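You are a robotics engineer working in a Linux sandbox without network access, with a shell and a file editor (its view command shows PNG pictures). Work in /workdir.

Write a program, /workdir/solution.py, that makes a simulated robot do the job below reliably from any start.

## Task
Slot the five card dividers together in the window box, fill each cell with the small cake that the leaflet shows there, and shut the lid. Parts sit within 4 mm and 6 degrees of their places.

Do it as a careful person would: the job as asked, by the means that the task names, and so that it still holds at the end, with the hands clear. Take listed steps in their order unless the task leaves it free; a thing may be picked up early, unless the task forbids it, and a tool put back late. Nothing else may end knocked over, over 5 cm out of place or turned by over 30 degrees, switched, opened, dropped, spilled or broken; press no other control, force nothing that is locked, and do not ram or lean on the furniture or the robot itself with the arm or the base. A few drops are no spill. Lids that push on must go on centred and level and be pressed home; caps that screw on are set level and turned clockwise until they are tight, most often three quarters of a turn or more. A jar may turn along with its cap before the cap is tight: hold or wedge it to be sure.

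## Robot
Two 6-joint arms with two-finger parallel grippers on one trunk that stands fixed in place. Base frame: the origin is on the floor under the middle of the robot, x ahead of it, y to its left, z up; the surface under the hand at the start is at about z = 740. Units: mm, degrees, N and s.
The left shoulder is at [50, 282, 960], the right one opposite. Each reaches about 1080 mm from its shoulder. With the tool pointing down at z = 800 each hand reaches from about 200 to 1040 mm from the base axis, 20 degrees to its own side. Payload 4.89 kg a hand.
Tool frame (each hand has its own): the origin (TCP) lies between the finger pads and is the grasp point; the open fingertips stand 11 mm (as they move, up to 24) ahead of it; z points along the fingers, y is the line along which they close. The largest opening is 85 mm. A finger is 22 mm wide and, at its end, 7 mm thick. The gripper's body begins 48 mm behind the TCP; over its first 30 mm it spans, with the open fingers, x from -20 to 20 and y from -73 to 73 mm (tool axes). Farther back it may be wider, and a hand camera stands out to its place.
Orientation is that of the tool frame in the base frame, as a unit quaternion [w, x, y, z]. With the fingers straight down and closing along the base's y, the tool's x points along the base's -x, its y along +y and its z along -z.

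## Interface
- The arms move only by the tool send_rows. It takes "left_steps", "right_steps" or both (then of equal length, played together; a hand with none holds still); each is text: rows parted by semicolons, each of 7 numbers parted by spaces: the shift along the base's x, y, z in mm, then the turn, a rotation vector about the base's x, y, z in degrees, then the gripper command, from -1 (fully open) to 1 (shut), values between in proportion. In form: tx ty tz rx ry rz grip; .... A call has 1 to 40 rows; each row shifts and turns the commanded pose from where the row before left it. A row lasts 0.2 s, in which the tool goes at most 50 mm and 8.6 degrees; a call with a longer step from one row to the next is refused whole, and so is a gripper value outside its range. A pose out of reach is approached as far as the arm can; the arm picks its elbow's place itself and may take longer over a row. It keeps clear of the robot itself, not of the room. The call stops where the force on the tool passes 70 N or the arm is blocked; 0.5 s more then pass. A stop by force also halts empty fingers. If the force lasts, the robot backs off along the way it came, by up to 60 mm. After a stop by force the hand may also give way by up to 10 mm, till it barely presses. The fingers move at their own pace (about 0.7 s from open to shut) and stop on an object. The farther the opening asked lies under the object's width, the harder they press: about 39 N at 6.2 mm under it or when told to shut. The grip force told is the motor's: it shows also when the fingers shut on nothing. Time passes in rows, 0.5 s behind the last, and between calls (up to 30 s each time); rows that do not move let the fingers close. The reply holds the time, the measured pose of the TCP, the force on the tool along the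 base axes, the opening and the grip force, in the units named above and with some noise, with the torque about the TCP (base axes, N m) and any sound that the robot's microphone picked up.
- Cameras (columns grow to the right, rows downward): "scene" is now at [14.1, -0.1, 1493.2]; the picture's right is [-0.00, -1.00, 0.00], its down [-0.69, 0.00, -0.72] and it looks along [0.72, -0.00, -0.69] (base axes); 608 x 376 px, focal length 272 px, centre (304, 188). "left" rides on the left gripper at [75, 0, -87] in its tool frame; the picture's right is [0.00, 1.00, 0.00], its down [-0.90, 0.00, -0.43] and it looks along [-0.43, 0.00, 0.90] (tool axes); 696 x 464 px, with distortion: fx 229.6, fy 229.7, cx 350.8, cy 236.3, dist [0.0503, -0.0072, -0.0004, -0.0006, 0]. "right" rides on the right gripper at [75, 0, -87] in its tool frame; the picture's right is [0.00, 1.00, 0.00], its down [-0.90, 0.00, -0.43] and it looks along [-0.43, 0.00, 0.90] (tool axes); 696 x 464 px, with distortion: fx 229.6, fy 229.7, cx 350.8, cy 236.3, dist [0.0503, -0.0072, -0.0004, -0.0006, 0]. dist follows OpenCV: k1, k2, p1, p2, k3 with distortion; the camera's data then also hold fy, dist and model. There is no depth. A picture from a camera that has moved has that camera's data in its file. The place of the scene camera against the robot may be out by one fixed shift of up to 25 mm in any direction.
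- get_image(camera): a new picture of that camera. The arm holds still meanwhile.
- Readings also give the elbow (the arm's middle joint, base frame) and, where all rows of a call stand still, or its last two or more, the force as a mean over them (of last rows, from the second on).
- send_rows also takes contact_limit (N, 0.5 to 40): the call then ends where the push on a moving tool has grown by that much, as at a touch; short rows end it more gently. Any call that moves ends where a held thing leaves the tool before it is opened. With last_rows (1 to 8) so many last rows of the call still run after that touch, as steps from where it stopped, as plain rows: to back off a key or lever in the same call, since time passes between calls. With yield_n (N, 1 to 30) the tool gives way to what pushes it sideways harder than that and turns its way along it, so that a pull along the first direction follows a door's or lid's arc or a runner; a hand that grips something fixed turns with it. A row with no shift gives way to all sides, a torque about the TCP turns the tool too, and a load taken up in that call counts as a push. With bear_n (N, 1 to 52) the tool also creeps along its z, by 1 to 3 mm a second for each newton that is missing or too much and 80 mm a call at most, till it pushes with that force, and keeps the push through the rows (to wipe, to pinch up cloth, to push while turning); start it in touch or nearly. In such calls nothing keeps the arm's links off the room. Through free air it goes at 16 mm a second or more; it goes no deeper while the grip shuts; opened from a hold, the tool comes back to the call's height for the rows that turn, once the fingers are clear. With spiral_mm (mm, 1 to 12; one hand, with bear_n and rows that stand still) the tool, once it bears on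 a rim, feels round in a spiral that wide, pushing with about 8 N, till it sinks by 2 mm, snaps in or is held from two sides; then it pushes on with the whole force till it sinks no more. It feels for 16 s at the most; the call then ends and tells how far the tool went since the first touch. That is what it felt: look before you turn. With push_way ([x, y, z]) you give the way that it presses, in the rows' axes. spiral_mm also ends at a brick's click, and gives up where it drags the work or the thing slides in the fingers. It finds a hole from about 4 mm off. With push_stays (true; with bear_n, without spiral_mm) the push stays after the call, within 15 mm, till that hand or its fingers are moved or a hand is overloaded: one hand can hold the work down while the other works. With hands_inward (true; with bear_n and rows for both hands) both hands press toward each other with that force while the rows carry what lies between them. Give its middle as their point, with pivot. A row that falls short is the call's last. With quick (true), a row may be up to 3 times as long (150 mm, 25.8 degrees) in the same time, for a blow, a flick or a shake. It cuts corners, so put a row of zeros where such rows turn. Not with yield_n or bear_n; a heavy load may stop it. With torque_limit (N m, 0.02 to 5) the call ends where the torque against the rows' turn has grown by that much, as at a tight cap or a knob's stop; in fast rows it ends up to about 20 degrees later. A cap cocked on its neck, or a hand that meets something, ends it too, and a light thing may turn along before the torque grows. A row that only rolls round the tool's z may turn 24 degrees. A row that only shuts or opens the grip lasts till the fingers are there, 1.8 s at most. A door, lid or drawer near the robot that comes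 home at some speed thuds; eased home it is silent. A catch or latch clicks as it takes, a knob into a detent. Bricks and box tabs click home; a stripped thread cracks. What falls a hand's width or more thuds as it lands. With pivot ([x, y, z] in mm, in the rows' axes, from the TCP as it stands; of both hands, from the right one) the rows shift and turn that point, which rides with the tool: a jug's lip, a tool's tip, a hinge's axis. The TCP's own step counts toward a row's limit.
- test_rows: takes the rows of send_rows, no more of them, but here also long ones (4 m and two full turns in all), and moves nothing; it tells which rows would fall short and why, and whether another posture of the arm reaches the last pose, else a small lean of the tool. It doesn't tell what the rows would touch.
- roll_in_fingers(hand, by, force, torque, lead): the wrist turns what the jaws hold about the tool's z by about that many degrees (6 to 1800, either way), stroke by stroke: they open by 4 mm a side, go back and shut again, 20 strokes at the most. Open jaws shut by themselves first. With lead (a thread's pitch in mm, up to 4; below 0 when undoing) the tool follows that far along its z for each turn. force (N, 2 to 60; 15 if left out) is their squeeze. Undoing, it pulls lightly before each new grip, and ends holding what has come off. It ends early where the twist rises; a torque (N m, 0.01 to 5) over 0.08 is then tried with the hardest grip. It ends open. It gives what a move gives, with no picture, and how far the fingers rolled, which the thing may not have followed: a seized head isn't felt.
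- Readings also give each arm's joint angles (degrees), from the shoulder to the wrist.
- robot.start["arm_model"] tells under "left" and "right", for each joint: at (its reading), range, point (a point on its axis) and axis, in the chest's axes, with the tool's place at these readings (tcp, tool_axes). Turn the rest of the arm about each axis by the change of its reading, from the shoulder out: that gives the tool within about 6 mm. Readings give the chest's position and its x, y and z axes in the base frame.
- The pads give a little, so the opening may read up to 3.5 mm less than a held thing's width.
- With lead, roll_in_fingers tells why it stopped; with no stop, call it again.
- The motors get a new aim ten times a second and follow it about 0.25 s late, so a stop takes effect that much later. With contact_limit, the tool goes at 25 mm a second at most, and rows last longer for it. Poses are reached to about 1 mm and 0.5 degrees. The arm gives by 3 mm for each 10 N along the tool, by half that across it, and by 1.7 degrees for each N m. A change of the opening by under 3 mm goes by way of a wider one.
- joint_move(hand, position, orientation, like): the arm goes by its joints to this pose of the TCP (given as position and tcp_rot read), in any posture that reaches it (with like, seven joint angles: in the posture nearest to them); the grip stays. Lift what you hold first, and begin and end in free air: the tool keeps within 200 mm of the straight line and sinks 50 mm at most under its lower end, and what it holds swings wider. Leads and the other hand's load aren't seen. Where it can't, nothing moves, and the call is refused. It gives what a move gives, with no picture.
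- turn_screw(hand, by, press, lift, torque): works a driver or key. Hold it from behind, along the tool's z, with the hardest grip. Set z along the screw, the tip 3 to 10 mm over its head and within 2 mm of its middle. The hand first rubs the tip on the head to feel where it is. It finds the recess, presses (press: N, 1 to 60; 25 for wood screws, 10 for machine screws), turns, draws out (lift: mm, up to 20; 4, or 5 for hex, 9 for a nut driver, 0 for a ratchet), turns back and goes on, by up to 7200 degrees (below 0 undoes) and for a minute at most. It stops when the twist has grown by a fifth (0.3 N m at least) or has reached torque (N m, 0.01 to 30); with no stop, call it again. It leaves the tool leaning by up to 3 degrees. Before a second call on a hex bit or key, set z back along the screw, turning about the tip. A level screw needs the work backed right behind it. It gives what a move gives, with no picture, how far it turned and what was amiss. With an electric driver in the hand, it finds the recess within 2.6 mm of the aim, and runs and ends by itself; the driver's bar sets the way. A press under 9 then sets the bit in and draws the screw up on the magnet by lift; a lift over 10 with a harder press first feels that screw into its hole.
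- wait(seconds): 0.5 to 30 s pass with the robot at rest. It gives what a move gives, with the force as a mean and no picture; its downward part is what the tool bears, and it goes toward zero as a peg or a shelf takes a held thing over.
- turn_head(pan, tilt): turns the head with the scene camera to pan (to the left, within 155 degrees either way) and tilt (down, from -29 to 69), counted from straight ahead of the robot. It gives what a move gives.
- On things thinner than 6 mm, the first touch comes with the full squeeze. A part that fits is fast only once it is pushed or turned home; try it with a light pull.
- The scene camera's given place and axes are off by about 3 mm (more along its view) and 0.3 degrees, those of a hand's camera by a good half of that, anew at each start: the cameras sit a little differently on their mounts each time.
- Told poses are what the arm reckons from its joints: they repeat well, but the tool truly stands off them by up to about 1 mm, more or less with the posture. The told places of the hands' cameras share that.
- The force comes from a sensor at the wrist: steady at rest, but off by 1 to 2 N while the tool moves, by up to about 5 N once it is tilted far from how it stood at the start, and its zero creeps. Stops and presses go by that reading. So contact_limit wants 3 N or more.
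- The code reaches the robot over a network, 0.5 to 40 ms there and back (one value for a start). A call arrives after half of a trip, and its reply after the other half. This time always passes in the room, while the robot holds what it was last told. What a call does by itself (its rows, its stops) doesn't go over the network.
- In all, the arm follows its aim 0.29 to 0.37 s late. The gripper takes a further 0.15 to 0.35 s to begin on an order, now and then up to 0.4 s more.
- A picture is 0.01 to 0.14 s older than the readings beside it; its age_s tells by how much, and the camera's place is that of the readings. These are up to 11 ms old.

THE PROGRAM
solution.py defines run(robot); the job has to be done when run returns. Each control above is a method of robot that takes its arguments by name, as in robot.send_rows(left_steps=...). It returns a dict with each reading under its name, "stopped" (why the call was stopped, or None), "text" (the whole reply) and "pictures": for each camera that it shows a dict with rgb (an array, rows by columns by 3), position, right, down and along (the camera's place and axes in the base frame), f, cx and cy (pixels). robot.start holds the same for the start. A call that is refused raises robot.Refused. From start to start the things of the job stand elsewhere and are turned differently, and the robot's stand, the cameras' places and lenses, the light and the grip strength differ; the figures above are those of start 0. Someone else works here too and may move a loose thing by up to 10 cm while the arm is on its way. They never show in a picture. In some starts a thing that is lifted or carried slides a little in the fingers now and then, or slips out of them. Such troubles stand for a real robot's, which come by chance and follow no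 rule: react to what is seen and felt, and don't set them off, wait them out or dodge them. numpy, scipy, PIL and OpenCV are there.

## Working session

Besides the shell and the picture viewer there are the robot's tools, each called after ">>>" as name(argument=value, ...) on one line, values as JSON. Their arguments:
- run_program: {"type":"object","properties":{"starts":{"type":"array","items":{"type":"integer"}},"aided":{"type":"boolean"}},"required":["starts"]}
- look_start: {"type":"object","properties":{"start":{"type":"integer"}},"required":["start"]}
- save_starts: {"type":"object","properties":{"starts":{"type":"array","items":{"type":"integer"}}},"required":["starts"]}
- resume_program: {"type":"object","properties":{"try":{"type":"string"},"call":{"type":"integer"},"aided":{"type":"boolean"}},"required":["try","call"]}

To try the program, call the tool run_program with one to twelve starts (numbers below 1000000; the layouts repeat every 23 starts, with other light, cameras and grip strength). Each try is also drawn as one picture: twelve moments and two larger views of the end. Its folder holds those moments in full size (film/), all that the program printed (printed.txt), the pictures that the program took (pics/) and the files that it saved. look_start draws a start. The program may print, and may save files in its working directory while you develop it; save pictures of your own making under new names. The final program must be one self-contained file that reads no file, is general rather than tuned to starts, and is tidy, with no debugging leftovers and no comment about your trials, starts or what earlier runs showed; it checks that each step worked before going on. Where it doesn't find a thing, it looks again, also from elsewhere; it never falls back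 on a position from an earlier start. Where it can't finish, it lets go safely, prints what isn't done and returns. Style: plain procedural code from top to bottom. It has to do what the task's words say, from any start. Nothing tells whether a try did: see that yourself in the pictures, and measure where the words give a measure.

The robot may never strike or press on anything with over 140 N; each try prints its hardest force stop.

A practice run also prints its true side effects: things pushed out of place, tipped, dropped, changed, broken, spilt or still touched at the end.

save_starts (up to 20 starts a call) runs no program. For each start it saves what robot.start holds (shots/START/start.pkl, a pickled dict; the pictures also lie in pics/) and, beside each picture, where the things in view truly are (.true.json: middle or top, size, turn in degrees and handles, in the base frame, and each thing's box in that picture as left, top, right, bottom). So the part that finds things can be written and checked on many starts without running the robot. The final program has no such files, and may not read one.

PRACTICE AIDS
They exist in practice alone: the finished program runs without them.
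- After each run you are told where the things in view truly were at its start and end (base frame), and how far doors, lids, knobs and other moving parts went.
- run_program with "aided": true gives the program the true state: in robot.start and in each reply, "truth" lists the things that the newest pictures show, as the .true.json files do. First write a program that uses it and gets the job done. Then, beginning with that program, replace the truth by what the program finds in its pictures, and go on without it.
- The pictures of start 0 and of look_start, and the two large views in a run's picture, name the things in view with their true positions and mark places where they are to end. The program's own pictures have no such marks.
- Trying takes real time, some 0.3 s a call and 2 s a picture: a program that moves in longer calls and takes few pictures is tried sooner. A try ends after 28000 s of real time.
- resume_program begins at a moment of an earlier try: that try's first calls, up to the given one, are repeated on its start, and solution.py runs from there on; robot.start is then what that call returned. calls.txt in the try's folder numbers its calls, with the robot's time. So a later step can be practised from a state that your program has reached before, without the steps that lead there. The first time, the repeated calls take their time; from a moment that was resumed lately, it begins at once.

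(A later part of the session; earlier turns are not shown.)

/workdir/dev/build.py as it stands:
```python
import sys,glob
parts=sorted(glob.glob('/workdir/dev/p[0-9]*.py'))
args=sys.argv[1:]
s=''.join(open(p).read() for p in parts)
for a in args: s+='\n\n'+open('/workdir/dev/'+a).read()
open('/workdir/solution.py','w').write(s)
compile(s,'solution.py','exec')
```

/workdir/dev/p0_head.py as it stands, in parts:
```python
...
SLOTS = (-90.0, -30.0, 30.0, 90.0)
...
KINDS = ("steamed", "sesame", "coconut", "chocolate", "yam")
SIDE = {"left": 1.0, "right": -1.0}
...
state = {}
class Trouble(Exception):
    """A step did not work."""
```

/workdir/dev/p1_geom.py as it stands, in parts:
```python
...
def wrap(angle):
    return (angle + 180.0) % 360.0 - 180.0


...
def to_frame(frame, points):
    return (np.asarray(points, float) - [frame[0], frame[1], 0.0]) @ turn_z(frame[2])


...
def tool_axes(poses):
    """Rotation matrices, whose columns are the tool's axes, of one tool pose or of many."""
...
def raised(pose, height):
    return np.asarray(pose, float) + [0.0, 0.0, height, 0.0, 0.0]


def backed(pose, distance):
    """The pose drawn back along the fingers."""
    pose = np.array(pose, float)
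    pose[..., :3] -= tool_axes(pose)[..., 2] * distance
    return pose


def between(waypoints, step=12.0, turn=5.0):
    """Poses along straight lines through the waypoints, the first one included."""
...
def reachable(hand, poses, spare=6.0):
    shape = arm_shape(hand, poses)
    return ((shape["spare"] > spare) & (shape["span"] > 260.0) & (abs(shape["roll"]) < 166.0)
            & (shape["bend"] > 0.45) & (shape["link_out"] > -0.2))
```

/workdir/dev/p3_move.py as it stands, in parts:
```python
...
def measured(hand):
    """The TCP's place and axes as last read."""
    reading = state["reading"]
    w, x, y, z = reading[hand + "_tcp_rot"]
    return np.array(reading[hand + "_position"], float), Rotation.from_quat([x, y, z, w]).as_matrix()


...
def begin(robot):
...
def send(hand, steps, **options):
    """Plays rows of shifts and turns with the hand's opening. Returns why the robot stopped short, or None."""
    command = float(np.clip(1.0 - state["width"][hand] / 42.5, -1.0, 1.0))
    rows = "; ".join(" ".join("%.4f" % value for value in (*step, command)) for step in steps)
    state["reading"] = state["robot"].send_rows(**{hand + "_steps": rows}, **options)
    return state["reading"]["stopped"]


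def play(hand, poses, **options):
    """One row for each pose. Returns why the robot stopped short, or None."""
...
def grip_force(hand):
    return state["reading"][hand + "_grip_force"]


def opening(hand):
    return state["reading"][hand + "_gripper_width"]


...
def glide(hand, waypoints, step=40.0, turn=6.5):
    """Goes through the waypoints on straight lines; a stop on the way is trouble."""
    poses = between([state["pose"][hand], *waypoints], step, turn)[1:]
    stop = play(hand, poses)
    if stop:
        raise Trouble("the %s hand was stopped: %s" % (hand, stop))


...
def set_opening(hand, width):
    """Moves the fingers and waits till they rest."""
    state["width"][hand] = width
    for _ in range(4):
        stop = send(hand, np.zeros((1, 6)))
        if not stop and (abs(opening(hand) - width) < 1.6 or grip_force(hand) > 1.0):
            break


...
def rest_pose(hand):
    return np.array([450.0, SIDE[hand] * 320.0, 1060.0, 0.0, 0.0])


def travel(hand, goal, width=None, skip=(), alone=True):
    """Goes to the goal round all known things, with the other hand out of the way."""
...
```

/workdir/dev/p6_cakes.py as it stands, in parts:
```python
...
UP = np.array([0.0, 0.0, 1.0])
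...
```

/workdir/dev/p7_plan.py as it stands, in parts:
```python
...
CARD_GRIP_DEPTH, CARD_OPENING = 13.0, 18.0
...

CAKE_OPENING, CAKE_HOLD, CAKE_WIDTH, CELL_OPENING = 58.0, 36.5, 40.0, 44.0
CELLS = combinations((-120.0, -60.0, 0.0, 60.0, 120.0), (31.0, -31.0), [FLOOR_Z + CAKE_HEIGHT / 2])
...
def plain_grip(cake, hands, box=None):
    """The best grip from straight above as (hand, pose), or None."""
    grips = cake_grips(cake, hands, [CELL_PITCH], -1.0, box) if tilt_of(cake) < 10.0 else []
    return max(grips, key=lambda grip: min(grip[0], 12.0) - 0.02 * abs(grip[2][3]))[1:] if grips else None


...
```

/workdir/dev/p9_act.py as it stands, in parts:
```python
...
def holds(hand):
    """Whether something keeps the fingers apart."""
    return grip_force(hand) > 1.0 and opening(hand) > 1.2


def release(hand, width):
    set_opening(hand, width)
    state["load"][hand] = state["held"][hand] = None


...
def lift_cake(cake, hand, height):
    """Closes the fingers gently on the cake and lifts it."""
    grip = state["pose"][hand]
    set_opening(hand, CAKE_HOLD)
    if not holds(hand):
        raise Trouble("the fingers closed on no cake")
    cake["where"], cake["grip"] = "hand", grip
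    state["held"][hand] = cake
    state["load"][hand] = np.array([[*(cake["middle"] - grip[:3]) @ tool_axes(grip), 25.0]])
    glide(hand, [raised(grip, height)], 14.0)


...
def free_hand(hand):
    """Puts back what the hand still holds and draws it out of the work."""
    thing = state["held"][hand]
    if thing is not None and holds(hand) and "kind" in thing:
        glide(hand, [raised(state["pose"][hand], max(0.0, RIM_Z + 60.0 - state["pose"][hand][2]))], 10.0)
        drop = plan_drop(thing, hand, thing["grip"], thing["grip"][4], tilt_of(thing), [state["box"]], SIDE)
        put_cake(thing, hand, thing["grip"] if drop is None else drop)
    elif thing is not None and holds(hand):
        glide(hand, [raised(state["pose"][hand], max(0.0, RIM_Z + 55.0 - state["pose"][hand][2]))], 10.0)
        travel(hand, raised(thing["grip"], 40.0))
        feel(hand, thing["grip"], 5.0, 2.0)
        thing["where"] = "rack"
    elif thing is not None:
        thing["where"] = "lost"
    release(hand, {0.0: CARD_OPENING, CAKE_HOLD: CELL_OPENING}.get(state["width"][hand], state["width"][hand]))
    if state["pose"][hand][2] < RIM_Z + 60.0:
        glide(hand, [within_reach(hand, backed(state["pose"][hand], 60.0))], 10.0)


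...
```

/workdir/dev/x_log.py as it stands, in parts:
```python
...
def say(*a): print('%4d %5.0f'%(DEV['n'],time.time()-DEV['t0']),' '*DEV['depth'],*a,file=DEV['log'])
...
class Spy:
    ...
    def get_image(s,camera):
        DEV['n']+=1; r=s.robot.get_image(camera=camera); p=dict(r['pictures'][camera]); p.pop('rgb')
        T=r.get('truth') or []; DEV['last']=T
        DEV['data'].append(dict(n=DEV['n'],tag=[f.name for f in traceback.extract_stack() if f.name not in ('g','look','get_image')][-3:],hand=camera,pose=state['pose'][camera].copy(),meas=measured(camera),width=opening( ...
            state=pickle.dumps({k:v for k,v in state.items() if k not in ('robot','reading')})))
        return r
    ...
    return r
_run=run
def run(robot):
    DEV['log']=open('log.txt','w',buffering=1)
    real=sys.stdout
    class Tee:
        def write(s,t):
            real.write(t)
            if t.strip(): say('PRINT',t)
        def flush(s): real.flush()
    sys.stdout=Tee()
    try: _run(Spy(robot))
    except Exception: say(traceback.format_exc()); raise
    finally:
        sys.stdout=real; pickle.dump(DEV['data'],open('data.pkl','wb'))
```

View /workdir/pics/a.png

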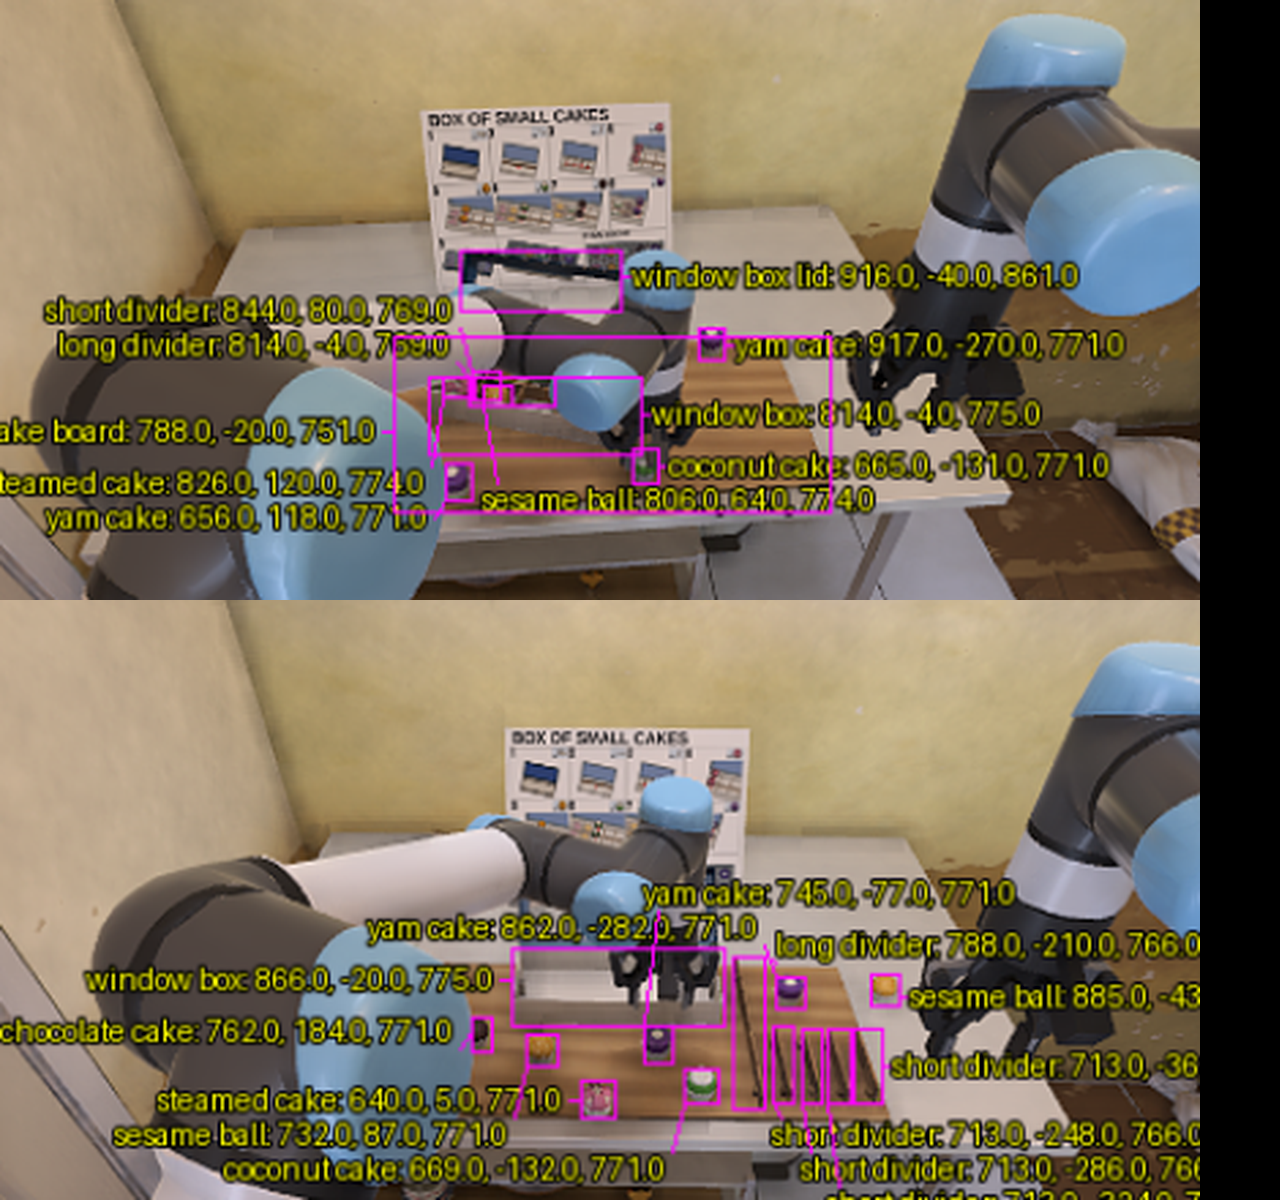

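```bash
cd /workdir && python3 - <<'EOF'
import re
def sub(path,a,b,n=1):
    s=open(path).read(); assert s.count(a)>=1,(path,a); open(path,'w').write(s.replace(a,b) if n==0 else s.replace(a,b,n))
sub('dev/p7_plan.py','CAKE_OPENING, CAKE_HOLD, CAKE_WIDTH, CELL_OPENING = 58.0, 36.5, 40.0, 44.0','CAKE_OPENING, CAKE_WIDTH, CELL_OPENING = 58.0, 40.0, 44.2')
sub('dev/p3_move.py','''    state["width"][hand] = width
    for _ in range(4):
        stop = send(hand, np.zeros((1, 6)))
        if not stop and (abs(opening(hand) - width) < 1.6 or grip_force(hand) > 1.0):
            break
''','''    calm, needed = 0, 2 if width < state["width"][hand] else 1
    state["width"][hand] = width
    for _ in range(8):
        stop = send(hand, np.zeros((1, 6)))
        calm = calm + 1 if not stop and (abs(opening(hand) - width) < 1.6 or grip_force(hand) > 0.6) else 0
        if calm == needed:
            break
''')
sub('dev/p9_act.py','''    """Whether something keeps the fingers apart."""
    return grip_force(hand) > 1.0 and opening(hand) > 1.2
''','''    """Whether something keeps the fingers apart; a cake does that so gently that it takes several readings."""
    for _ in range(3):
        if grip_force(hand) > 0.35:
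            return opening(hand) > 1.2
        send(hand, np.zeros((1, 6)))
    return False
''')
sub('dev/p9_act.py','''    set_opening(hand, CAKE_HOLD)
    if not holds(hand):
        raise Trouble("the fingers closed on no cake")
''','''    wide = state["width"][hand]
    for width in (CAKE_WIDTH, CAKE_WIDTH - 1.5):
        set_opening(hand, width)
        if holds(hand):
            break
        set_opening(hand, wide)
    else:
        raise Trouble("the fingers closed on no cake")
''')
sub('dev/p9_act.py','''    release(hand, {0.0: CARD_OPENING, CAKE_HOLD: CELL_OPENING}.get(state["width"][hand], state["width"][hand]))''',
'''    release(hand, CARD_OPENING if state["width"][hand] < CARD_OPENING else max(state["width"][hand], CELL_OPENING))''')
sub('dev/x_log.py','''    try: _run(Spy(robot))
''','''    try:
        _run(Spy(robot))
        verdict(robot)
''')
sub('dev/x_log.py','''_run=run
''','''def verdict(robot):
    T=list(robot.get_image(camera='scene').get('truth') or [])
    b=[t for t in T if t['name']=='window box']
    if not b: return
    box=np.array([*b[0]['centre'][:2],b[0]['yaw']],float)
    if abs(wrap(state['box'][2]-box[2]))<0.9: box[2]=state['box'][2]
    out=[]
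    for t in T:
        p=to_frame(box,t['centre']); k=t['name'].split()[0]
        if k in KINDS:
            own=CELLS[2*KINDS.index(k):2*KINDS.index(k)+2]; d=p-own[np.argmin(np.linalg.norm(own-p,axis=1))]
            out.append('%s%s(%.1f,%.1f,%.0f t%d)'%('!!' if np.linalg.norm(d)>3.3 or t['tilt']>4 else '',k[:3],*d,t['tilt']))
        elif 'divider' in t['name']:
            x=0 if k=='long' else min(SLOTS,key=lambda s:abs(s-p[0])); d=p-(x,0,768.5); y=(t['yaw']-box[2]-(k!='long')*90+90)%180-90
            out.append('%s%s(%.1f,%.1f,%.0f y%.0f t%d)'%('!!' if np.linalg.norm(d)>3 or t['tilt']>4 or abs(y)>4 else '',k[:2],*d,y,t['tilt']))
        elif 'lid' in t['name']: out.append('lid%s'%{a:t[a] for a in t if a not in ('name','box','size','foot_top_z')})
    say('VERDICT n=%d'%len(out),' '.join(out))
_run=run
''')
EOF
grep -n CAKE_HOLD dev/p*.py; python3 dev/build.py x_log.py
cat > dev/s.sh <<'EOF'
#!/bin/bash
# summary of logged runs: s.sh 023
for d in /workdir/runs/$1*; do echo "== $(basename $d)"; grep -E "PRINT|VERDICT|Traceback|Error|left the tool|thud" $d/log.txt | sed 's/the commanded pose is now the measured one//' | cut -c1-${2:-420}; done
EOF
chmod +x dev/s.sh
```

```text
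(no output)
```

>>> run_program(starts=[78,24], aided=true)

```text
start 78: the program ran to its end; ended at 777 s after 493 calls; force stops 0; side effects: none; picture: runs/023_start78/film.png
truly, at the start (base frame, mm): window box middle [866.0, -20.0, 775.0], turned -90.0 degrees; long divider middle [788.0, -210.0, 766.0], turned 0.0 degrees; short divider middle [713.0, -248.0, 766.0], turned 0.0 degrees; short divider middle [713.0, -286.0, 766.0], turned 0.0 degrees; short divider middle [713.0, -324.0, 766.0], turned 0.0 degrees; short divider middle [713.0, -362.0, 766.0], turned 0.0 degrees; steamed cake middle [681.0, 308.0, 771.0], turned 154.0 degrees; steamed cake middle [637.0, 7.0, 771.0], turned -41.0 degrees; sesame ball middle [882.0, -434.0, 759.0], turned -140.0 degrees; sesame ball middle [729.0, 87.0, 771.0], turned 53.0 degrees; coconut cake middle [940.0, 317.0, 771.0], turned -136.0 degrees; coconut cake middle [665.0, -131.0, 771.0], turned -25.0 degrees; chocolate cake middle [673.0, 204.0, 771.0], turned -104.0 degrees; chocolate cake middle [758.0, 183.0, 771.0], turned 166.0 degrees; yam cake middle [917.0, -270.0, 771.0], turned 8.0 degrees; yam cake middle [742.0, -77.0, 771.0], turned 164.0 degrees
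truly, at the end (base frame, mm): window box middle [811.0, -8.0, 775.0], turned -99.0 degrees; long divider middle [811.0, -8.0, 769.0], turned 81.0 degrees; short divider middle [826.0, 80.0, 769.0], turned -10.0 degrees; short divider middle [816.0, 21.0, 769.0], turned -5.0 degrees; short divider middle [806.0, -38.0, 769.0], turned -10.0 degrees; short divider middle [796.0, -97.0, 769.0], turned -10.0 degrees; steamed cake middle [861.0, 105.0, 774.0], turned -172.0 degrees; steamed cake middle [802.0, 116.0, 774.0], turned -6.0 degrees; sesame ball middle [852.0, 46.0, 774.0], turned -104.0 degrees; sesame ball middle [791.0, 57.0, 774.0], turned 89.0 degrees; coconut cake middle [842.0, -12.0, 774.0], turned -100.0 degrees; coconut cake middle [654.0, -105.0, 771.0], turned -26.0 degrees; chocolate cake middle [673.0, 204.0, 771.0], turned -104.0 degrees; chocolate cake middle [758.0, 183.0, 771.0], turned 166.0 degrees; yam cake middle [917.0, -270.0, 771.0], turned 8.0 degrees; yam cake middle [654.0, 115.0, 771.0], turned 171.0 degrees
Trouble: the left hand was stopped: stopped in row 3 (left hand): the held thing left the tool; the commanded pose is now the measured one
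Trouble: the cake does not go down into its cell
Trouble: the cake does not go down into its cell
Trouble: the cake does not go down into its cell
Trouble: the cake has slid in the fingers
Trouble: the cake does not go down into its cell
Not done: the cake does not go down into its cell

start 24: the program ran to its end; ended at 293 s after 177 calls; force stops 0; side effects: none; picture: runs/023_start24/film.png
truly, at the start (base frame, mm): window box middle [795.0, 72.0, 775.0], turned 1.0 degrees; long divider middle [788.0, -60.0, 766.0], turned 0.0 degrees; short divider middle [713.0, -98.0, 766.0], turned 0.0 degrees; short divider middle [713.0, -136.0, 766.0], turned 0.0 degrees; short divider middle [713.0, -174.0, 766.0], turned 0.0 degrees; short divider middle [713.0, -212.0, 766.0], turned 0.0 degrees; steamed cake middle [653.0, 317.0, 771.0], turned -24.0 degrees; steamed cake middle [740.0, 215.0, 771.0], turned 43.0 degrees; sesame ball middle [939.0, -168.0, 771.0], turned 11.0 degrees; sesame ball middle [972.0, 413.0, 759.0], turned -47.0 degrees; coconut cake middle [724.0, 350.0, 771.0], turned -66.0 degrees; coconut cake middle [836.0, -306.0, 759.0], turned 156.0 degrees; chocolate cake middle [920.0, 339.0, 771.0], turned 86.0 degrees; chocolate cake middle [655.0, 249.0, 771.0], turned -103.0 degrees; yam cake middle [764.0, -260.0, 759.0], turned -40.0 degrees; yam cake middle [913.0, -304.0, 759.0], turned -76.0 degrees
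truly, at the end (base frame, mm): window box middle [743.0, 47.0, 775.0], turned 11.0 degrees; long divider middle [744.0, 48.0, 769.0], turned 11.0 degrees; short divider middle [656.0, 30.0, 769.0], turned -79.0 degrees; short divider middle [715.0, 42.0, 769.0], turned -79.0 degrees; short divider middle [773.0, 54.0, 769.0], turned -79.0 degrees; short divider middle [832.0, 65.0, 769.0], turned -79.0 degrees; steamed cake middle [653.0, 317.0, 771.0], turned -24.0 degrees; steamed cake middle [740.0, 215.0, 771.0], turned 43.0 degrees; sesame ball middle [939.0, -168.0, 771.0], turned 11.0 degrees; sesame ball middle [972.0, 413.0, 759.0], turned -47.0 degrees; coconut cake middle [724.0, 350.0, 771.0], turned -66.0 degrees; coconut cake middle [836.0, -306.0, 759.0], turned 156.0 degrees; chocolate cake middle [920.0, 339.0, 771.0], turned 86.0 degrees; chocolate cake middle [655.0, 249.0, 771.0], turned -103.0 degrees; yam cake middle [764.0, -260.0, 759.0], turned -40.0 degrees; yam cake middle [658.0, -345.0, 761.0], turned -115.0 degrees
Trouble: the left hand was stopped: it fell short
Not done: the left hand was stopped: it fell short
```

```bash
cd /workdir && dev/s.sh 023; grep -v "fit_frame\|^            <" runs/023_start24/log.txt | sed 's/stopped in row.*//' | cut -c1-230 | tail -42
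```

```text
== 023_start24
 172   337  PRINT Trouble:
 172   337  PRINT the left hand was stopped: it fell short
 174   338  PRINT Not done:
 174   338  PRINT the left hand was stopped: it fell short
 176   342  VERDICT n=15 lo(1.2,0.8,0 y-0 t0) sh(1.4,0.2,0 y-0 t0) sh(1.6,0.5,0 y-0 t0) sh(0.8,1.0,0 y-0 t0) sh(0.8,0.4,0 y-0 t0) !!ste(84.1,251.3,-2 t0) !!ste(149.7,134.4,-2 t0) !!ses(210.5,-218.0,-2 t0) !!ses(355.7,283.6,-14 t0) !!coc(40.2,269.9,-2 t0) !!coc(22.7,-333.3,-14 t0) !!cho(170.3,221.1,-2 t0) !!cho(-107.1,184.2,-2 t0) !!yam(-159.0,-274.2,-14 t0) !!yam(-279.5,-337.0,-12 t76)
== 023_start78
  53   106     rows left [744.2 -77.8 830.4] F [-0.3  0.1 -0.3] w 40.5 g 0.0 STOP stopped in row 3 (left hand): the held thing left the tool; 
  53   106  PRINT Trouble:
  53   106  PRINT the left hand was stopped: stopped in row 3 (left hand): the held thing left the tool; 
 296   555     rows left [937.  316.4 793.7] F [ 0.3  0.4 -0.4] w 41.6 g 0.1 STOP stopped in row 1 (left hand): the held thing left the tool; 
 321   606  PRINT Trouble:
 321   606  PRINT the cake does not go down into its cell
 360   684  PRINT Trouble:
 360   684  PRINT the cake does not go down into its cell
 399   760  PRINT Trouble:
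 399   760  PRINT the cake does not go down into its cell
 431   817     rows left [ 650.6 -104.9  793.8] F [ 0.3  0.5 -0.4] w 41.2 g 0.1 STOP stopped in row 1 (left hand): the held thing left the tool; 
 439   826  PRINT Trouble:
 439   826  PRINT the cake has slid in the fingers
 482   895  PRINT Trouble:
 482   895  PRINT the cake does not go down into its cell
 490   911  PRINT Not done:
 490   911  PRINT the cake does not go down into its cell
 492   916  VERDICT n=15 lo(0.0,0.0,0 y1 t0) sh(0.7,-0.2,0 y-0 t1) !!sh(0.6,0.0,0 y5 t0) sh(0.4,0.2,0 y-0 t0) sh(0.3,0.3,0 y-0 t0) ste(0.1,-0.9,0 t0) ste(-0.7,1.1,0 t0) ses(-0.2,0.2,0 t0) ses(-0.7,0.3,0 t0) coc(-1.3,0.2,0 t0) !!coc(122.3,-107.2,-2 t0) !!cho(-245.5,-141.0,-2 t0) !!cho(-239.2,-53.7,-2 t0) !!yam(120.2,118.0,-2 t0) !!yam(-214.5,-144.6,-2 t0)
  51   103   rows right [746.   39.6 794.2] F [-0.2 -0.4  1.6] w 2.3 g 16.1 STOP 
  54   106  take_card <card -90 [714.1 -97.2  -0.1] rack> right [20.  0. -0.]
  60   113   rows right [734.1 -97.7 790.8] F [ 0.4 -0.1  0.5] w 18.1 g 0.1 
  64   119  lower_card <card -90 [714.1 -97.7  -0.1] hand> right [20.  0. -0.] -180.00 -1.00
  68   130   rows right [653.    6.3 829.3] F [-0.5 -0.1  0.2] w 2.3 g 15.6 
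  72   142   rows right [660.8   5.6 793.7] F [-0.5 -0.4  0.5] w 2.3 g 15.5 STOP 
  75   146  take_card <card -30 [ 714.  -135.2   -0.1] rack> right [20.  0. -0.]
  81   153   rows right [ 733.8 -135.9  790.1] F [0.6 0.  0.3] w 18.1 g 0.0 
  85   159  lower_card <card -30 [ 714.  -135.8   -0.1] hand> right [20.  0. -0.] -180.00 -1.00
  89   170   rows right [711.5  19.2 829.7] F [ 0.  -0.1  0.5] w 2.3 g 15.2 
  93   185   rows right [718.8  18.6 793.5] F [-0.3  0.2  1.1] w 2.3 g 15.5 STOP 
  96   189  take_card <card 30 [ 714.  -173.2   -0.1] rack> right [20.  0. -0.]
 102   196   rows right [ 733.9 -173.7  790.4] F [ 0.2 -0.1  0.1] w 18.1 g 0.1 
 106   202  lower_card <card 30 [ 714.  -173.6   -0.1] hand> right [20.  0. -0.] -180.00 -1.00
 110   212   rows right [769.9  31.8 829. ] F [0.  0.4 0.1] w 2.3 g 15.0 
 114   225   rows right [777.7  31.7 793.6] F [-0.2 -0.2  0.7] w 2.3 g 15.4 STOP 
 117   229  take_card <card 90 [ 713.9 -211.2   -0.1] rack> right [20.  0. -0.]
 123   237   rows right [ 733.8 -211.2  790.1] F [0.1 0.  0.4] w 18.1 g 0.0 
 127   243  lower_card <card 90 [ 713.9 -211.7   -0.1] hand> right [20.  0. -0.] -180.00 -1.00
 131   253   rows right [827.3  45.9 830.2] F [ 0.  -0.1  0.1] w 2.3 g 15.8 
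 135   268   rows right [837.   44.6 793.1] F [-0.1  0.8  0.9] w 2.3 g 15.7 STOP 
 138   271  fill_cell 0
 138   271   shift_cake <None [ 914.1 -303.1  759. ] t180 q0.46 table> [[744.5  49.2  11.2]]
 144   283    = inspect None <None [ 914.2 -303.4  759. ] t180 q0.54 table>TRUE(yam c [ 913. -304.  759.] yaw-76 t180)
 144   284    = plan_shift [right, [ 903.9 -306.1  771.3   15.    41. ], [ 669.1 -354.1  769.2  -25.   -63. ]] 
 144   284    take_cake <None [ 914.2 -303.4  759. ] t180 q0.54 table> right [ 903.9 -306.1  771.3   15.    41. ]
 147   288     = follow_cake [-0.  0. -0.  0.  0.] <None [ 914.2 -303.4  759. ] t180 q0.54 table>TRUE(yam c [ 913. -304.  759.] yaw-76 t180)
 149   290     = follow_cake [ 0. -0. -0.  0.  0.] <None [ 914.2 -303.4  759. ] t180 q0.54 table>TRUE(yam c [ 913. -304.  759.] yaw-76 t180)
 153   294     = lift_cake None w 40.7 g 1.1
 153   294    put_cake <None [ 914.2 -303.4  759. ] t180 q0.54 hand> right [ 669.1 -354.1  769.2  -25.   -63. ]
 156   304     rows right [ 669.5 -353.7  769.3] F [1.3 0.3 1.5] w 40.7 g 0.4 
 164   318    = inspect None <yam [ 659.6 -344.2  759.5] t76 q0.89 table>TRUE(yam c [ 658. -345.  761.] yaw-115 t76)
 164   318   shift_cake <yam [ 659.6 -344.2  759.5] t76 q0.89 table> [[744.5  49.2  11.2]]
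 170   330    = inspect None <yam [ 659.6 -343.8  759.8] t76 q0.89 table>TRUE(yam c [ 658. -345.  761.] yaw-115 t76)
 170   330    = plan_shift [left, [ 652.1 -340.   773.7  -27.2   31. ], [ 703.4 -337.   770.5   72.8  -45. ]] 
 170   330    take_cake <yam [ 659.6 -343.8  759.8] t76 q0.89 table> left [ 652.1 -340.   773.7  -27.2   31. ]
 172   337  PRINT Trouble:
 172   337  PRINT the left hand was stopped: it fell short
 172   337  free_hand left
 174   338  PRINT Not done:
 174   338  PRINT the left hand was stopped: it fell short
 176   342  VERDICT n=15 lo(1.2,0.8,0 y-0 t0) sh(1.4,0.2,0 y-0 t0) sh(1.6,0.5,0 y-0 t0) sh(0.8,1.0,0 y-0 t0) sh(0.8,0.4,0 y-0 t0) !!ste(84.1,251.3,-2 t0) !!ste(149.7,134.4,-2 t0) !!ses(210.5,-218.0,-2 t0) !!ses(355.7,283.6,-14 t0)
```

```bash
cd /workdir && grep -n "PRINT" runs/023_start78/log.txt | head -3; awk '$1>=250 && $1<=335' runs/023_start78/log.txt | sed 's/the commanded pose.*//' | cut -c1-200
```

```text
24:  53   106  PRINT Trouble:
25:  53   106  PRINT the left hand was stopped: stopped in row 3 (left hand): the held thing left the tool; the commanded pose is now the measured one
166: 321   606  PRINT Trouble:
 250   467    fit_frame 1 [ 815.4  -10.1 -100.3] moved [-0.6 -0.  -0.2] q0.42 TRUE(windo [817. -10. 775.] yaw-100 t0) TRUE(long  [818. -10. 769.] yaw80 t0) TRUE(short [812. -39. 769.] yaw-10 t0)
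 250   468    fit_level <steamed [806.2 114.1 832.9] t0 q0.73 hand> moved [-0.5  0.1  0. ] inbox [-120.6  -31.3  832.9] TRUE(steam [807. 114. 832.] yaw-6 t0)
 252   474    rows left [804.3 112.9 797.4] F [0.3 0.  0.7] w 40.5 g 0.9 
 256   481    fit_frame 1 [814.2  -9.5 -99.8] moved [-1.2  0.6  0.6] q0.59 TRUE(windo [816.  -9. 775.] yaw-99 t0) TRUE(long  [815. -10. 769.] yaw81 t0) TRUE(short [811. -39. 769.] yaw-10 t2)
 256   482    fit_level <steamed [807.5 114.5 773.5] t0 q0.70 cell> moved [3.5 0.5 0. ] inbox [-121.1  -27.6  773.5] TRUE(steam [806. 114. 774.] yaw-6 t0)
 256   482  fill_cell 2
 256   482   take_cake <sesame [ 882.5 -435.3  759. ] t0 q0.88 table> right [ 880.1 -435.3  782.1    0.     6. ]
 259   488    = follow_cake [-0.1 -0.2  0.   0.   0. ] <sesame [ 882.4 -435.4  759. ] t0 q0.88 table>TRUE(sesam [ 882. -434.  759.] yaw-140 t0)
 261   490    = follow_cake [-0.4  0.3  0.   0.   0. ] <sesame [ 882.  -435.1  759. ] t0 q0.88 table>TRUE(sesam [ 882. -434.  759.] yaw-140 t0)
 265   495    = lift_cake None w 40.1 g 0.4
 265   495   lower_cake <sesame [ 882.  -435.1  759. ] t0 q0.88 hand> right 2
 267   502    fit_frame 1 [815.7 -10.  -99.4] moved [ 1.6 -0.5  0.4] q0.59 TRUE(windo [816.  -9. 775.] yaw-99 t0) TRUE(long  [815. -10. 769.] yaw81 t0) TRUE(short [811. -39. 769.] yaw-10 t2)
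 267   502    fit_level <sesame [854.5  41.5 833.1] t0 q0.91 hand> moved [-0.  -1.7  0. ] inbox [-57.2  29.8 833.1] TRUE(sesam [854.  44. 833.] yaw-105 t0)
 269   509    rows right [854.7  43.3 797.2] F [-0.5 -0.5  0.9] w 40.1 g 0.9 
 273   516    fit_frame 1 [815.9 -10.  -99.5] moved [ 0.1  0.  -0. ] q0.67 TRUE(windo [816.  -9. 775.] yaw-99 t0) TRUE(long  [815. -10. 769.] yaw81 t0) TRUE(short [811. -39. 769.] yaw-10 t1)
 273   516    fit_level <sesame [857.6  44.7 773.5] t0 q0.89 cell> moved [1.3 0.6 0. ] inbox [-60.8  32.1 773.5] TRUE(sesam [856.  45. 774.] yaw-104 t0)
 273   516  fill_cell 3
 273   516   take_cake <sesame [728.5  86.9 771. ] t0 q0.85 table> left [726.   86.9 794.1   0.    6. ]
 276   522    = follow_cake [ 0.6 -0.3  0.   0.   0. ] <sesame [729.1  86.6 771. ] t0 q0.85 table>TRUE(sesam [729.  87. 771.] yaw53 t0)
 278   524    = follow_cake [-0.2 -0.   0.   0.   0. ] <sesame [728.9  86.6 771. ] t0 q0.85 table>TRUE(sesam [729.  87. 771.] yaw53 t0)
 282   530    = lift_cake None w 38.4 g 1.5
 282   530   lower_cake <sesame [728.9  86.6 771. ] t0 q0.85 hand> left 3
 284   534    fit_frame 1 [814.3  -9.4 -99.9] moved [-1.5  0.6 -0.4] q0.58 TRUE(windo [816.  -9. 775.] yaw-99 t0) TRUE(long  [815. -10. 769.] yaw81 t0) TRUE(short [820.  20. 769.] yaw-10 t2) TRUE(shor
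 284   534    fit_level <sesame [793.9  54.1 833.3] t0 q0.85 hand> moved [-1.1 -0.4  0. ] inbox [-59.  -31.  833.3] TRUE(sesam [795.  55. 833.] yaw90 t0)
 286   541    rows left [792.6  54.2 796.9] F [0.5 0.3 1.6] w 38.4 g 1.7 
 290   547    fit_frame 1 [812.9  -8.5 -99.7] moved [-1.4  1.   0.1] q0.59 TRUE(windo [814.  -8. 775.] yaw-99 t0) TRUE(long  [814.  -9. 769.] yaw81 t0) TRUE(short [809. -38. 769.] yaw-9 t2)
 290   547    fit_level <sesame [795.   56.9 773.5] t0 q0.86 cell> moved [2.5 1.  0. ] inbox [-61.4 -28.7 773.5] TRUE(sesam [793.  56. 774.] yaw90 t0)
 290   547  fill_cell 4
 290   547   take_cake <coconut [939.  316.8 771. ] t0 q0.72 table> left [936.6 316.8 794.1   0.    6. ]
 292   549    = follow_cake [ 0.4 -0.2  0.   0.   0. ] <coconut [939.4 316.6 771. ] t0 q0.72 table>TRUE(cocon [940. 317. 771.] yaw-136 t0)
 294   551    = follow_cake [-0.3 -0.4  0.   0.   0. ] <coconut [939.1 316.2 771. ] t0 q0.72 table>TRUE(cocon [940. 317. 771.] yaw-136 t0)
 296   555     rows left [937.  316.4 793.7] F [ 0.3  0.4 -0.4] w 41.6 g 0.1 STOP stopped in row 1 (left hand): the held thing left the tool; 
 299   560    = lift_cake None w 40.5 g 0.1
 299   560   lower_cake <coconut [939.1 316.2 771. ] t0 q0.72 hand> left 4
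 301   567    fit_frame 1 [813.4  -8.2 -99.7] moved [0.5 0.3 0. ] q0.55 TRUE(windo [814.  -8. 775.] yaw-99 t0) TRUE(long  [814.  -9. 769.] yaw81 t0) TRUE(short [819.  21. 769.] yaw-5 t1)
 301   567    fit_level <coconut [843.9 -13.7 833.8] t0 q0.86 hand> moved [ 0.1 -0.2  0. ] inbox [  0.3  31.  833.8] TRUE(cocon [844. -13. 834.] yaw-100 t0)
 304   573    rows left [841.8 -14.3 796.9] F [0.1 0.1 0.3] w 40.5 g 0.7 
 308   581    fit_frame 1 [813.2  -8.2 -99.8] moved [-0.2  0.  -0.1] q0.61 TRUE(windo [814.  -8. 775.] yaw-99 t0) TRUE(long  [814.  -9. 769.] yaw81 t0) TRUE(short [819.  21. 769.] yaw-5 t0)
 308   581    fit_level <coconut [844.  -12.4 773.5] t0 q0.77 cell> moved [0.2 1.1 0. ] inbox [ -1.1  31.  773.5] TRUE(cocon [844. -12. 774.] yaw-100 t0)
 308   581  fill_cell 5
 308   581   take_cake <coconut [ 665.  -131.6  771. ] t0 q0.67 table> left [ 662.6 -131.6  794.1    0.     6. ]
 310   584    = follow_cake [-1.1  0.4  0.   0.   0. ] <coconut [ 663.8 -131.2  771. ] t0 q0.67 table>TRUE(cocon [ 665. -131.  771.] yaw-25 t0)
 312   586    = follow_cake [ 0.  -0.3  0.   0.   0. ] <coconut [ 663.9 -131.5  771. ] t0 q0.67 table>TRUE(cocon [ 665. -131.  771.] yaw-25 t0)
 316   592    = lift_cake None w 39.1 g 0.8
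 316   592   lower_cake <coconut [ 663.9 -131.5  771. ] t0 q0.67 hand> left 5
 318   597    fit_frame 1 [813.1  -8.  -99.7] moved [-0.1  0.2  0.1] q0.61 TRUE(windo [814.  -8. 775.] yaw-99 t0) TRUE(long  [814.  -9. 769.] yaw81 t0) TRUE(short [819.  21. 769.] yaw-5 t0)
 318   597    fit_level <coconut [782.9  -3.2 834.2] t0 q0.78 hand> moved [0.4 0.3 0. ] inbox [  0.3 -30.6 834.2] TRUE(cocon [784.  -3. 833.] yaw10 t0)
 320   604    rows left [780.8  -4.6 803.6] F [ 0.6 -0.2  1.1] w 39.1 g 1.0 STOP stopped in row 16 (left hand): the force on the tool changed by as much as was asked; 
 321   606  PRINT Trouble:
 321   606  PRINT the cake does not go down into its cell
 321   606  free_hand left
 322   608   put_cake <coconut [ 663.9 -131.5  771. ] t0 q0.67 hand> left [ 650.6 -105.   794.1    0.     6. ]
 325   616    rows left [ 650.9 -105.4  794.9] F [0.6 0.1 1.1] w 39.1 g 1.4 
 328   621  free_hand right
 329   622  look_round
```

```bash
cd /workdir
cat > dev/x_t1.py <<'EOF'
import sys
def run(robot):
    sys.stdout=open('log.txt','w',buffering=1)
    begin(robot)
    print(robot.start['text'][:900])
    def test(hand,goal):
        place,axes=measured(hand); goal=np.array(goal,float)
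        r=robot.test_rows(**{hand+'_steps':' '.join('%.2f'%v for v in (*(goal[:3]-place),*Rotation.from_matrix(tool_axes(goal)@axes.T).as_rotvec(degrees=True),-1))})
        print(hand,goal,r['text'][:300])
    test('left',backed([652.1,-340.,773.7,-27.2,31.],70))
    state['box']=np.array([744,49,11.])
    print(play('right',between([state['pose']['right'],np.array([300,-400,1140,0,0.])],40,6)))
    print({k:v for k,v in state['reading'].items() if 'right' in k})
    test('left',backed([652.1,-340.,773.7,-27.2,31.],70))
    print(play('left',between([state['pose']['left'],np.array([600,-100,1000,0,0.])],40,6)))
    for y in (-200,-300,-400,-480):
      for x in (620,760):
        for yaw,pitch in ((0,0),(-30,40),(-60,-60),(90,-60),(30,-60)):
            p=np.array([x,y,860,yaw,pitch],float)
            if reachable('left',p)[0]: test('left',p)
EOF
python3 dev/build.py x_t1.py
```

```text
(no output)
```

>>> resume_program(try="023_start24", call=172, aided=true)

```text
start 24: the program ran to its end; ended at 291 s after 15 calls; force stops 0; side effects: none; picture: runs/024_start24/film.png
truly, at the start (base frame, mm): window box middle [795.0, 72.0, 775.0], turned 1.0 degrees; long divider middle [788.0, -60.0, 766.0], turned 0.0 degrees; short divider middle [713.0, -98.0, 766.0], turned 0.0 degrees; short divider middle [713.0, -136.0, 766.0], turned 0.0 degrees; short divider middle [713.0, -174.0, 766.0], turned 0.0 degrees; short divider middle [713.0, -212.0, 766.0], turned 0.0 degrees; steamed cake middle [653.0, 317.0, 771.0], turned -24.0 degrees; steamed cake middle [740.0, 215.0, 771.0], turned 43.0 degrees; sesame ball middle [939.0, -168.0, 771.0], turned 11.0 degrees; sesame ball middle [972.0, 413.0, 759.0], turned -47.0 degrees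; coconut cake middle [724.0, 350.0, 771.0], turned -66.0 degrees; coconut cake middle [836.0, -306.0, 759.0], turned 156.0 degrees; chocolate cake middle [920.0, 339.0, 771.0], turned 86.0 degrees; chocolate cake middle [655.0, 249.0, 771.0], turned -103.0 degrees; yam cake middle [764.0, -260.0, 759.0], turned -40.0 degrees; yam cake middle [913.0, -304.0, 759.0], turned -76.0 degrees
truly, at the end (base frame, mm): window box middle [743.0, 47.0, 775.0], turned 11.0 degrees; long divider middle [744.0, 48.0, 769.0], turned 11.0 degrees; short divider middle [656.0, 30.0, 769.0], turned -79.0 degrees; short divider middle [715.0, 42.0, 769.0], turned -79.0 degrees; short divider middle [773.0, 54.0, 769.0], turned -79.0 degrees; short divider middle [832.0, 65.0, 769.0], turned -79.0 degrees; steamed cake middle [653.0, 317.0, 771.0], turned -24.0 degrees; steamed cake middle [740.0, 215.0, 771.0], turned 43.0 degrees; sesame ball middle [939.0, -168.0, 771.0], turned 11.0 degrees; sesame ball middle [972.0, 413.0, 759.0], turned -47.0 degrees; coconut cake middle [724.0, 350.0, 771.0], turned -66.0 degrees; coconut cake middle [836.0, -306.0, 759.0], turned 156.0 degrees; chocolate cake middle [920.0, 339.0, 771.0], turned 86.0 degrees; chocolate cake middle [655.0, 249.0, 771.0], turned -103.0 degrees; yam cake middle [764.0, -260.0, 759.0], turned -40.0 degrees; yam cake middle [658.0, -345.0, 761.0], turned -115.0 degrees
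```

```bash
cd /workdir && cat runs/024_start24/log.txt | cut -c1-600
```

```text
time_s: 286.6
left_position: [603.7, -266.9, 853.2]
left_tcp_rot: [0.237, 0.205, 0.948, -0.051]
left_contact_force: [-0.4, 2.4, 0.4]
left_wrist_torque: [-0.26, 0.0, -0.07]
left_gripper_width: 58.0
left_grip_force: 0.0
left_joint angles: [45.6, 52.4, 0.0, 67.8, 146.7, 99.9, 18.8]
left_elbow: [290.9, 175.0, 1218.8]
left hand out of reach, approached as far as the arm can: row 17 (row 17: the arm would meet the other arm; short by 23.0 mm and 1.0 degrees)
right_position: [449.4, -319.5, 1060.1]
right_tcp_rot: [0.0, 0.001, 1.0, 0.002]
right_contact_force: [0.0, 0.2, -0.3]
right_wrist_torque: [-0.03, 0.0, 0.01]
right_gripper_width: 85.3
right_grip_force: 0.0
right_joint angles: [-5.1, -14.6, 0.0, 114.8, 100.2, 89.8, -5.1]
right_elbow: [-46.0, -403.0, 1371.2]
left joints allow a turn about the tool's z of: [190.0, -150.0]
chest position: [0.0, 0.1, 960.0]
chest axes: [[1.0, -0.0001, 0.0], [0.0
left [ 620.03416923 -323.52040145  833.70171105  -27.2          31.        ] left hand would fall short: row 1 (row 1: the arm would meet the other arm; short by 62.0 mm and 4.0 degrees; no clear posture reaches the last pose from here; it does with the tool turned by [-11.0, 6.0, -8.0] degrees about the base axes)
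None
{'right_position': [300.4, -399.3, 1140.1], 'right_tcp_rot': [0.002, 0.0, 1.0, 0.001], 'right_contact_force': [-0.3, -0.2, 0.0], 'right_wrist_torque': [0.03, -0.05, -0.01], 'right_gripper_width': 85.3, 'right_grip_force': 0.0, 'right_joint angles': [-28.9, -41.0, 0.0, 116.0, 75.2, 89.9, -28.9], 'right_elbow': [-181.2, -279.1, 1280.9], "right joints allow a turn about the tool's z of": [200.0, -140.0]}
left [ 620.03416923 -323.52040145  833.70171105  -27.2          31.        ] every row is in reach
None
left [ 620. -200.  860.    0.    0.] every row is in reach
left [ 620. -200.  860.  -30.   40.] every row is in reach
left [ 620. -200.  860.   90.  -60.] every row is in reach
left [ 760. -200.  860.  -30.   40.] every row is in reach
left [ 760. -200.  860.   90.  -60.] every row is in reach
left [ 620. -300.  860.  -30.   40.] every row is in reach
left [ 620. -300.  860.   90.  -60.] every row is in reach
left [ 760. -300.  860.  -30.   40.] every row is in reach
left [ 760. -300.  860.   90.  -60.] every row is in reach
left [ 620. -400.  860.  -30.   40.] every row is in reach
left [ 620. -400.  860.   90.  -60.] every row is in reach
```

View /workdir/runs/023_start24/film/11_293s.png

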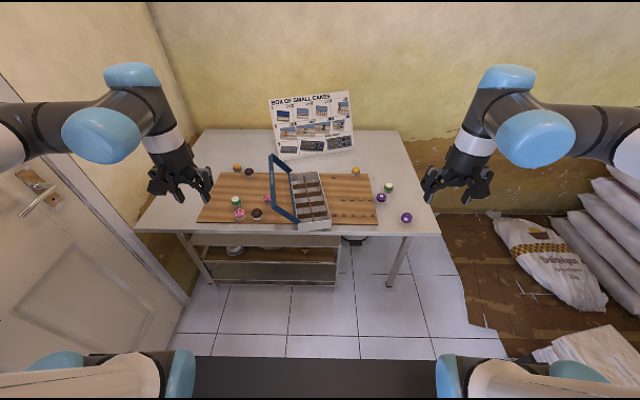

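```bash
cd /workdir && sed -i 's/return np.array(\[450.0, SIDE\[hand\] \* 320.0, 1060.0, 0.0, 0.0\])/return np.array([330.0, SIDE[hand] * 400.0, 1140.0, 0.0, 0.0])/' dev/p3_move.py && cat > dev/x_grip.py <<'EOF'
import sys, time
def run(robot):
    sys.stdout=open('log.txt','w',buffering=1)
    begin(robot)
    T=robot.start['truth']
    b=[t for t in T if t['name']=='window box'][0]
    state['box']=np.array([*b['centre'][:2],b['yaw']])
    seen={}
    for t in T:
        for k in KINDS:
            if t['name'].startswith(k): seen[(k,*t['centre'])]=dict(kind=k,middle=np.array(t['centre'],float),axis=UP,where='table',tilt=t['tilt'])
    state['cakes']=list(seen.values())
    for i,cake in enumerate(state['cakes']):
        g=plain_grip(cake,SIDE)
        if g is None or cake['tilt']>5 or i%2==0: continue
        hand,grip=g
        travel(hand,backed(grip,70),58.0)
        out=[]
        for h in (16,20,23,26,29,32):
            glide(hand,[raised(grip,h-20)],12.0)
            set_opening(hand,40.0); F=[]
            for k in range(6): send(hand,np.zeros((1,6))); F.append((opening(hand),grip_force(hand)))
            out.append('h%d w%.1f g%.2f'%(h,*np.mean(F,0)))
            set_opening(hand,58.0)
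        print(cake['kind'],' | '.join(out))
        glide(hand,[raised(state['pose'][hand],70)],14.0)
EOF
python3 dev/build.py x_grip.py
```

```text
(no output)
```

>>> run_program(starts=[55], aided=true)

```text
start 55: the program ran to its end; ended at 313 s after 315 calls; force stops 0; side effects: none; picture: runs/025_start55/film.png
truly, at the start (base frame, mm): window box middle [866.0, -20.0, 775.0], turned -90.0 degrees; long divider middle [788.0, -210.0, 766.0], turned 0.0 degrees; short divider middle [713.0, -248.0, 766.0], turned 0.0 degrees; short divider middle [713.0, -286.0, 766.0], turned 0.0 degrees; short divider middle [713.0, -324.0, 766.0], turned 0.0 degrees; short divider middle [713.0, -362.0, 766.0], turned 0.0 degrees; steamed cake middle [681.0, 308.0, 771.0], turned 154.0 degrees; steamed cake middle [637.0, 7.0, 771.0], turned -41.0 degrees; sesame ball middle [882.0, -434.0, 759.0], turned -140.0 degrees; sesame ball middle [729.0, 87.0, 771.0], turned 53.0 degrees; coconut cake middle [940.0, 317.0, 771.0], turned -136.0 degrees; coconut cake middle [665.0, -131.0, 771.0], turned -25.0 degrees; chocolate cake middle [673.0, 204.0, 771.0], turned -104.0 degrees; chocolate cake middle [758.0, 183.0, 771.0], turned 166.0 degrees; yam cake middle [917.0, -270.0, 771.0], turned 8.0 degrees; yam cake middle [742.0, -77.0, 771.0], turned 164.0 degrees
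truly, at the end (base frame, mm): window box middle [866.0, -20.0, 775.0], turned -90.0 degrees; long divider middle [788.0, -210.0, 766.0], turned 0.0 degrees; short divider middle [713.0, -248.0, 766.0], turned 0.0 degrees; short divider middle [713.0, -286.0, 766.0], turned 0.0 degrees; short divider middle [713.0, -324.0, 766.0], turned 0.0 degrees; short divider middle [713.0, -362.0, 766.0], turned 0.0 degrees; steamed cake middle [681.0, 308.0, 771.0], turned 154.0 degrees; steamed cake middle [637.0, 7.0, 771.0], turned -40.0 degrees; sesame ball middle [882.0, -434.0, 759.0], turned -140.0 degrees; sesame ball middle [729.0, 87.0, 771.0], turned 55.0 degrees; coconut cake middle [940.0, 317.0, 771.0], turned -136.0 degrees; coconut cake middle [665.0, -131.0, 771.0], turned -25.0 degrees; chocolate cake middle [673.0, 204.0, 771.0], turned -104.0 degrees; chocolate cake middle [758.0, 183.0, 771.0], turned 168.0 degrees; yam cake middle [917.0, -270.0, 771.0], turned 8.0 degrees; yam cake middle [742.0, -77.0, 771.0], turned 166.0 degrees
```

```bash
cd /workdir && cat runs/025_start55/log.txt | cut -c1-220
```

```text
steamed h16 w40.8 g0.78 | h20 w40.8 g0.55 | h23 w40.0 g0.55 | h26 w40.0 g0.70 | h29 w40.0 g0.05 | h32 w40.0 g0.03
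sesame h16 w40.4 g1.00 | h20 w38.4 g1.50 | h23 w40.8 g1.28 | h26 w40.8 g0.05 | h29 w40.8 g0.03 | h32 w40.8 g0.05
coconut h16 w39.6 g1.72 | h20 w40.4 g0.72 | h23 w40.7 g0.82 | h26 w40.8 g0.52 | h29 w39.6 g0.05 | h32 w39.6 g0.07
chocolate h16 w40.0 g0.97 | h20 w40.4 g1.33 | h23 w40.8 g1.15 | h26 w40.0 g1.15 | h29 w40.0 g0.42 | h32 w40.0 g0.03
yam h16 w40.4 g1.33 | h20 w38.4 g1.35 | h23 w40.8 g1.28 | h26 w40.0 g1.20 | h29 w40.0 g0.07 | h32 w40.0 g0.03
```

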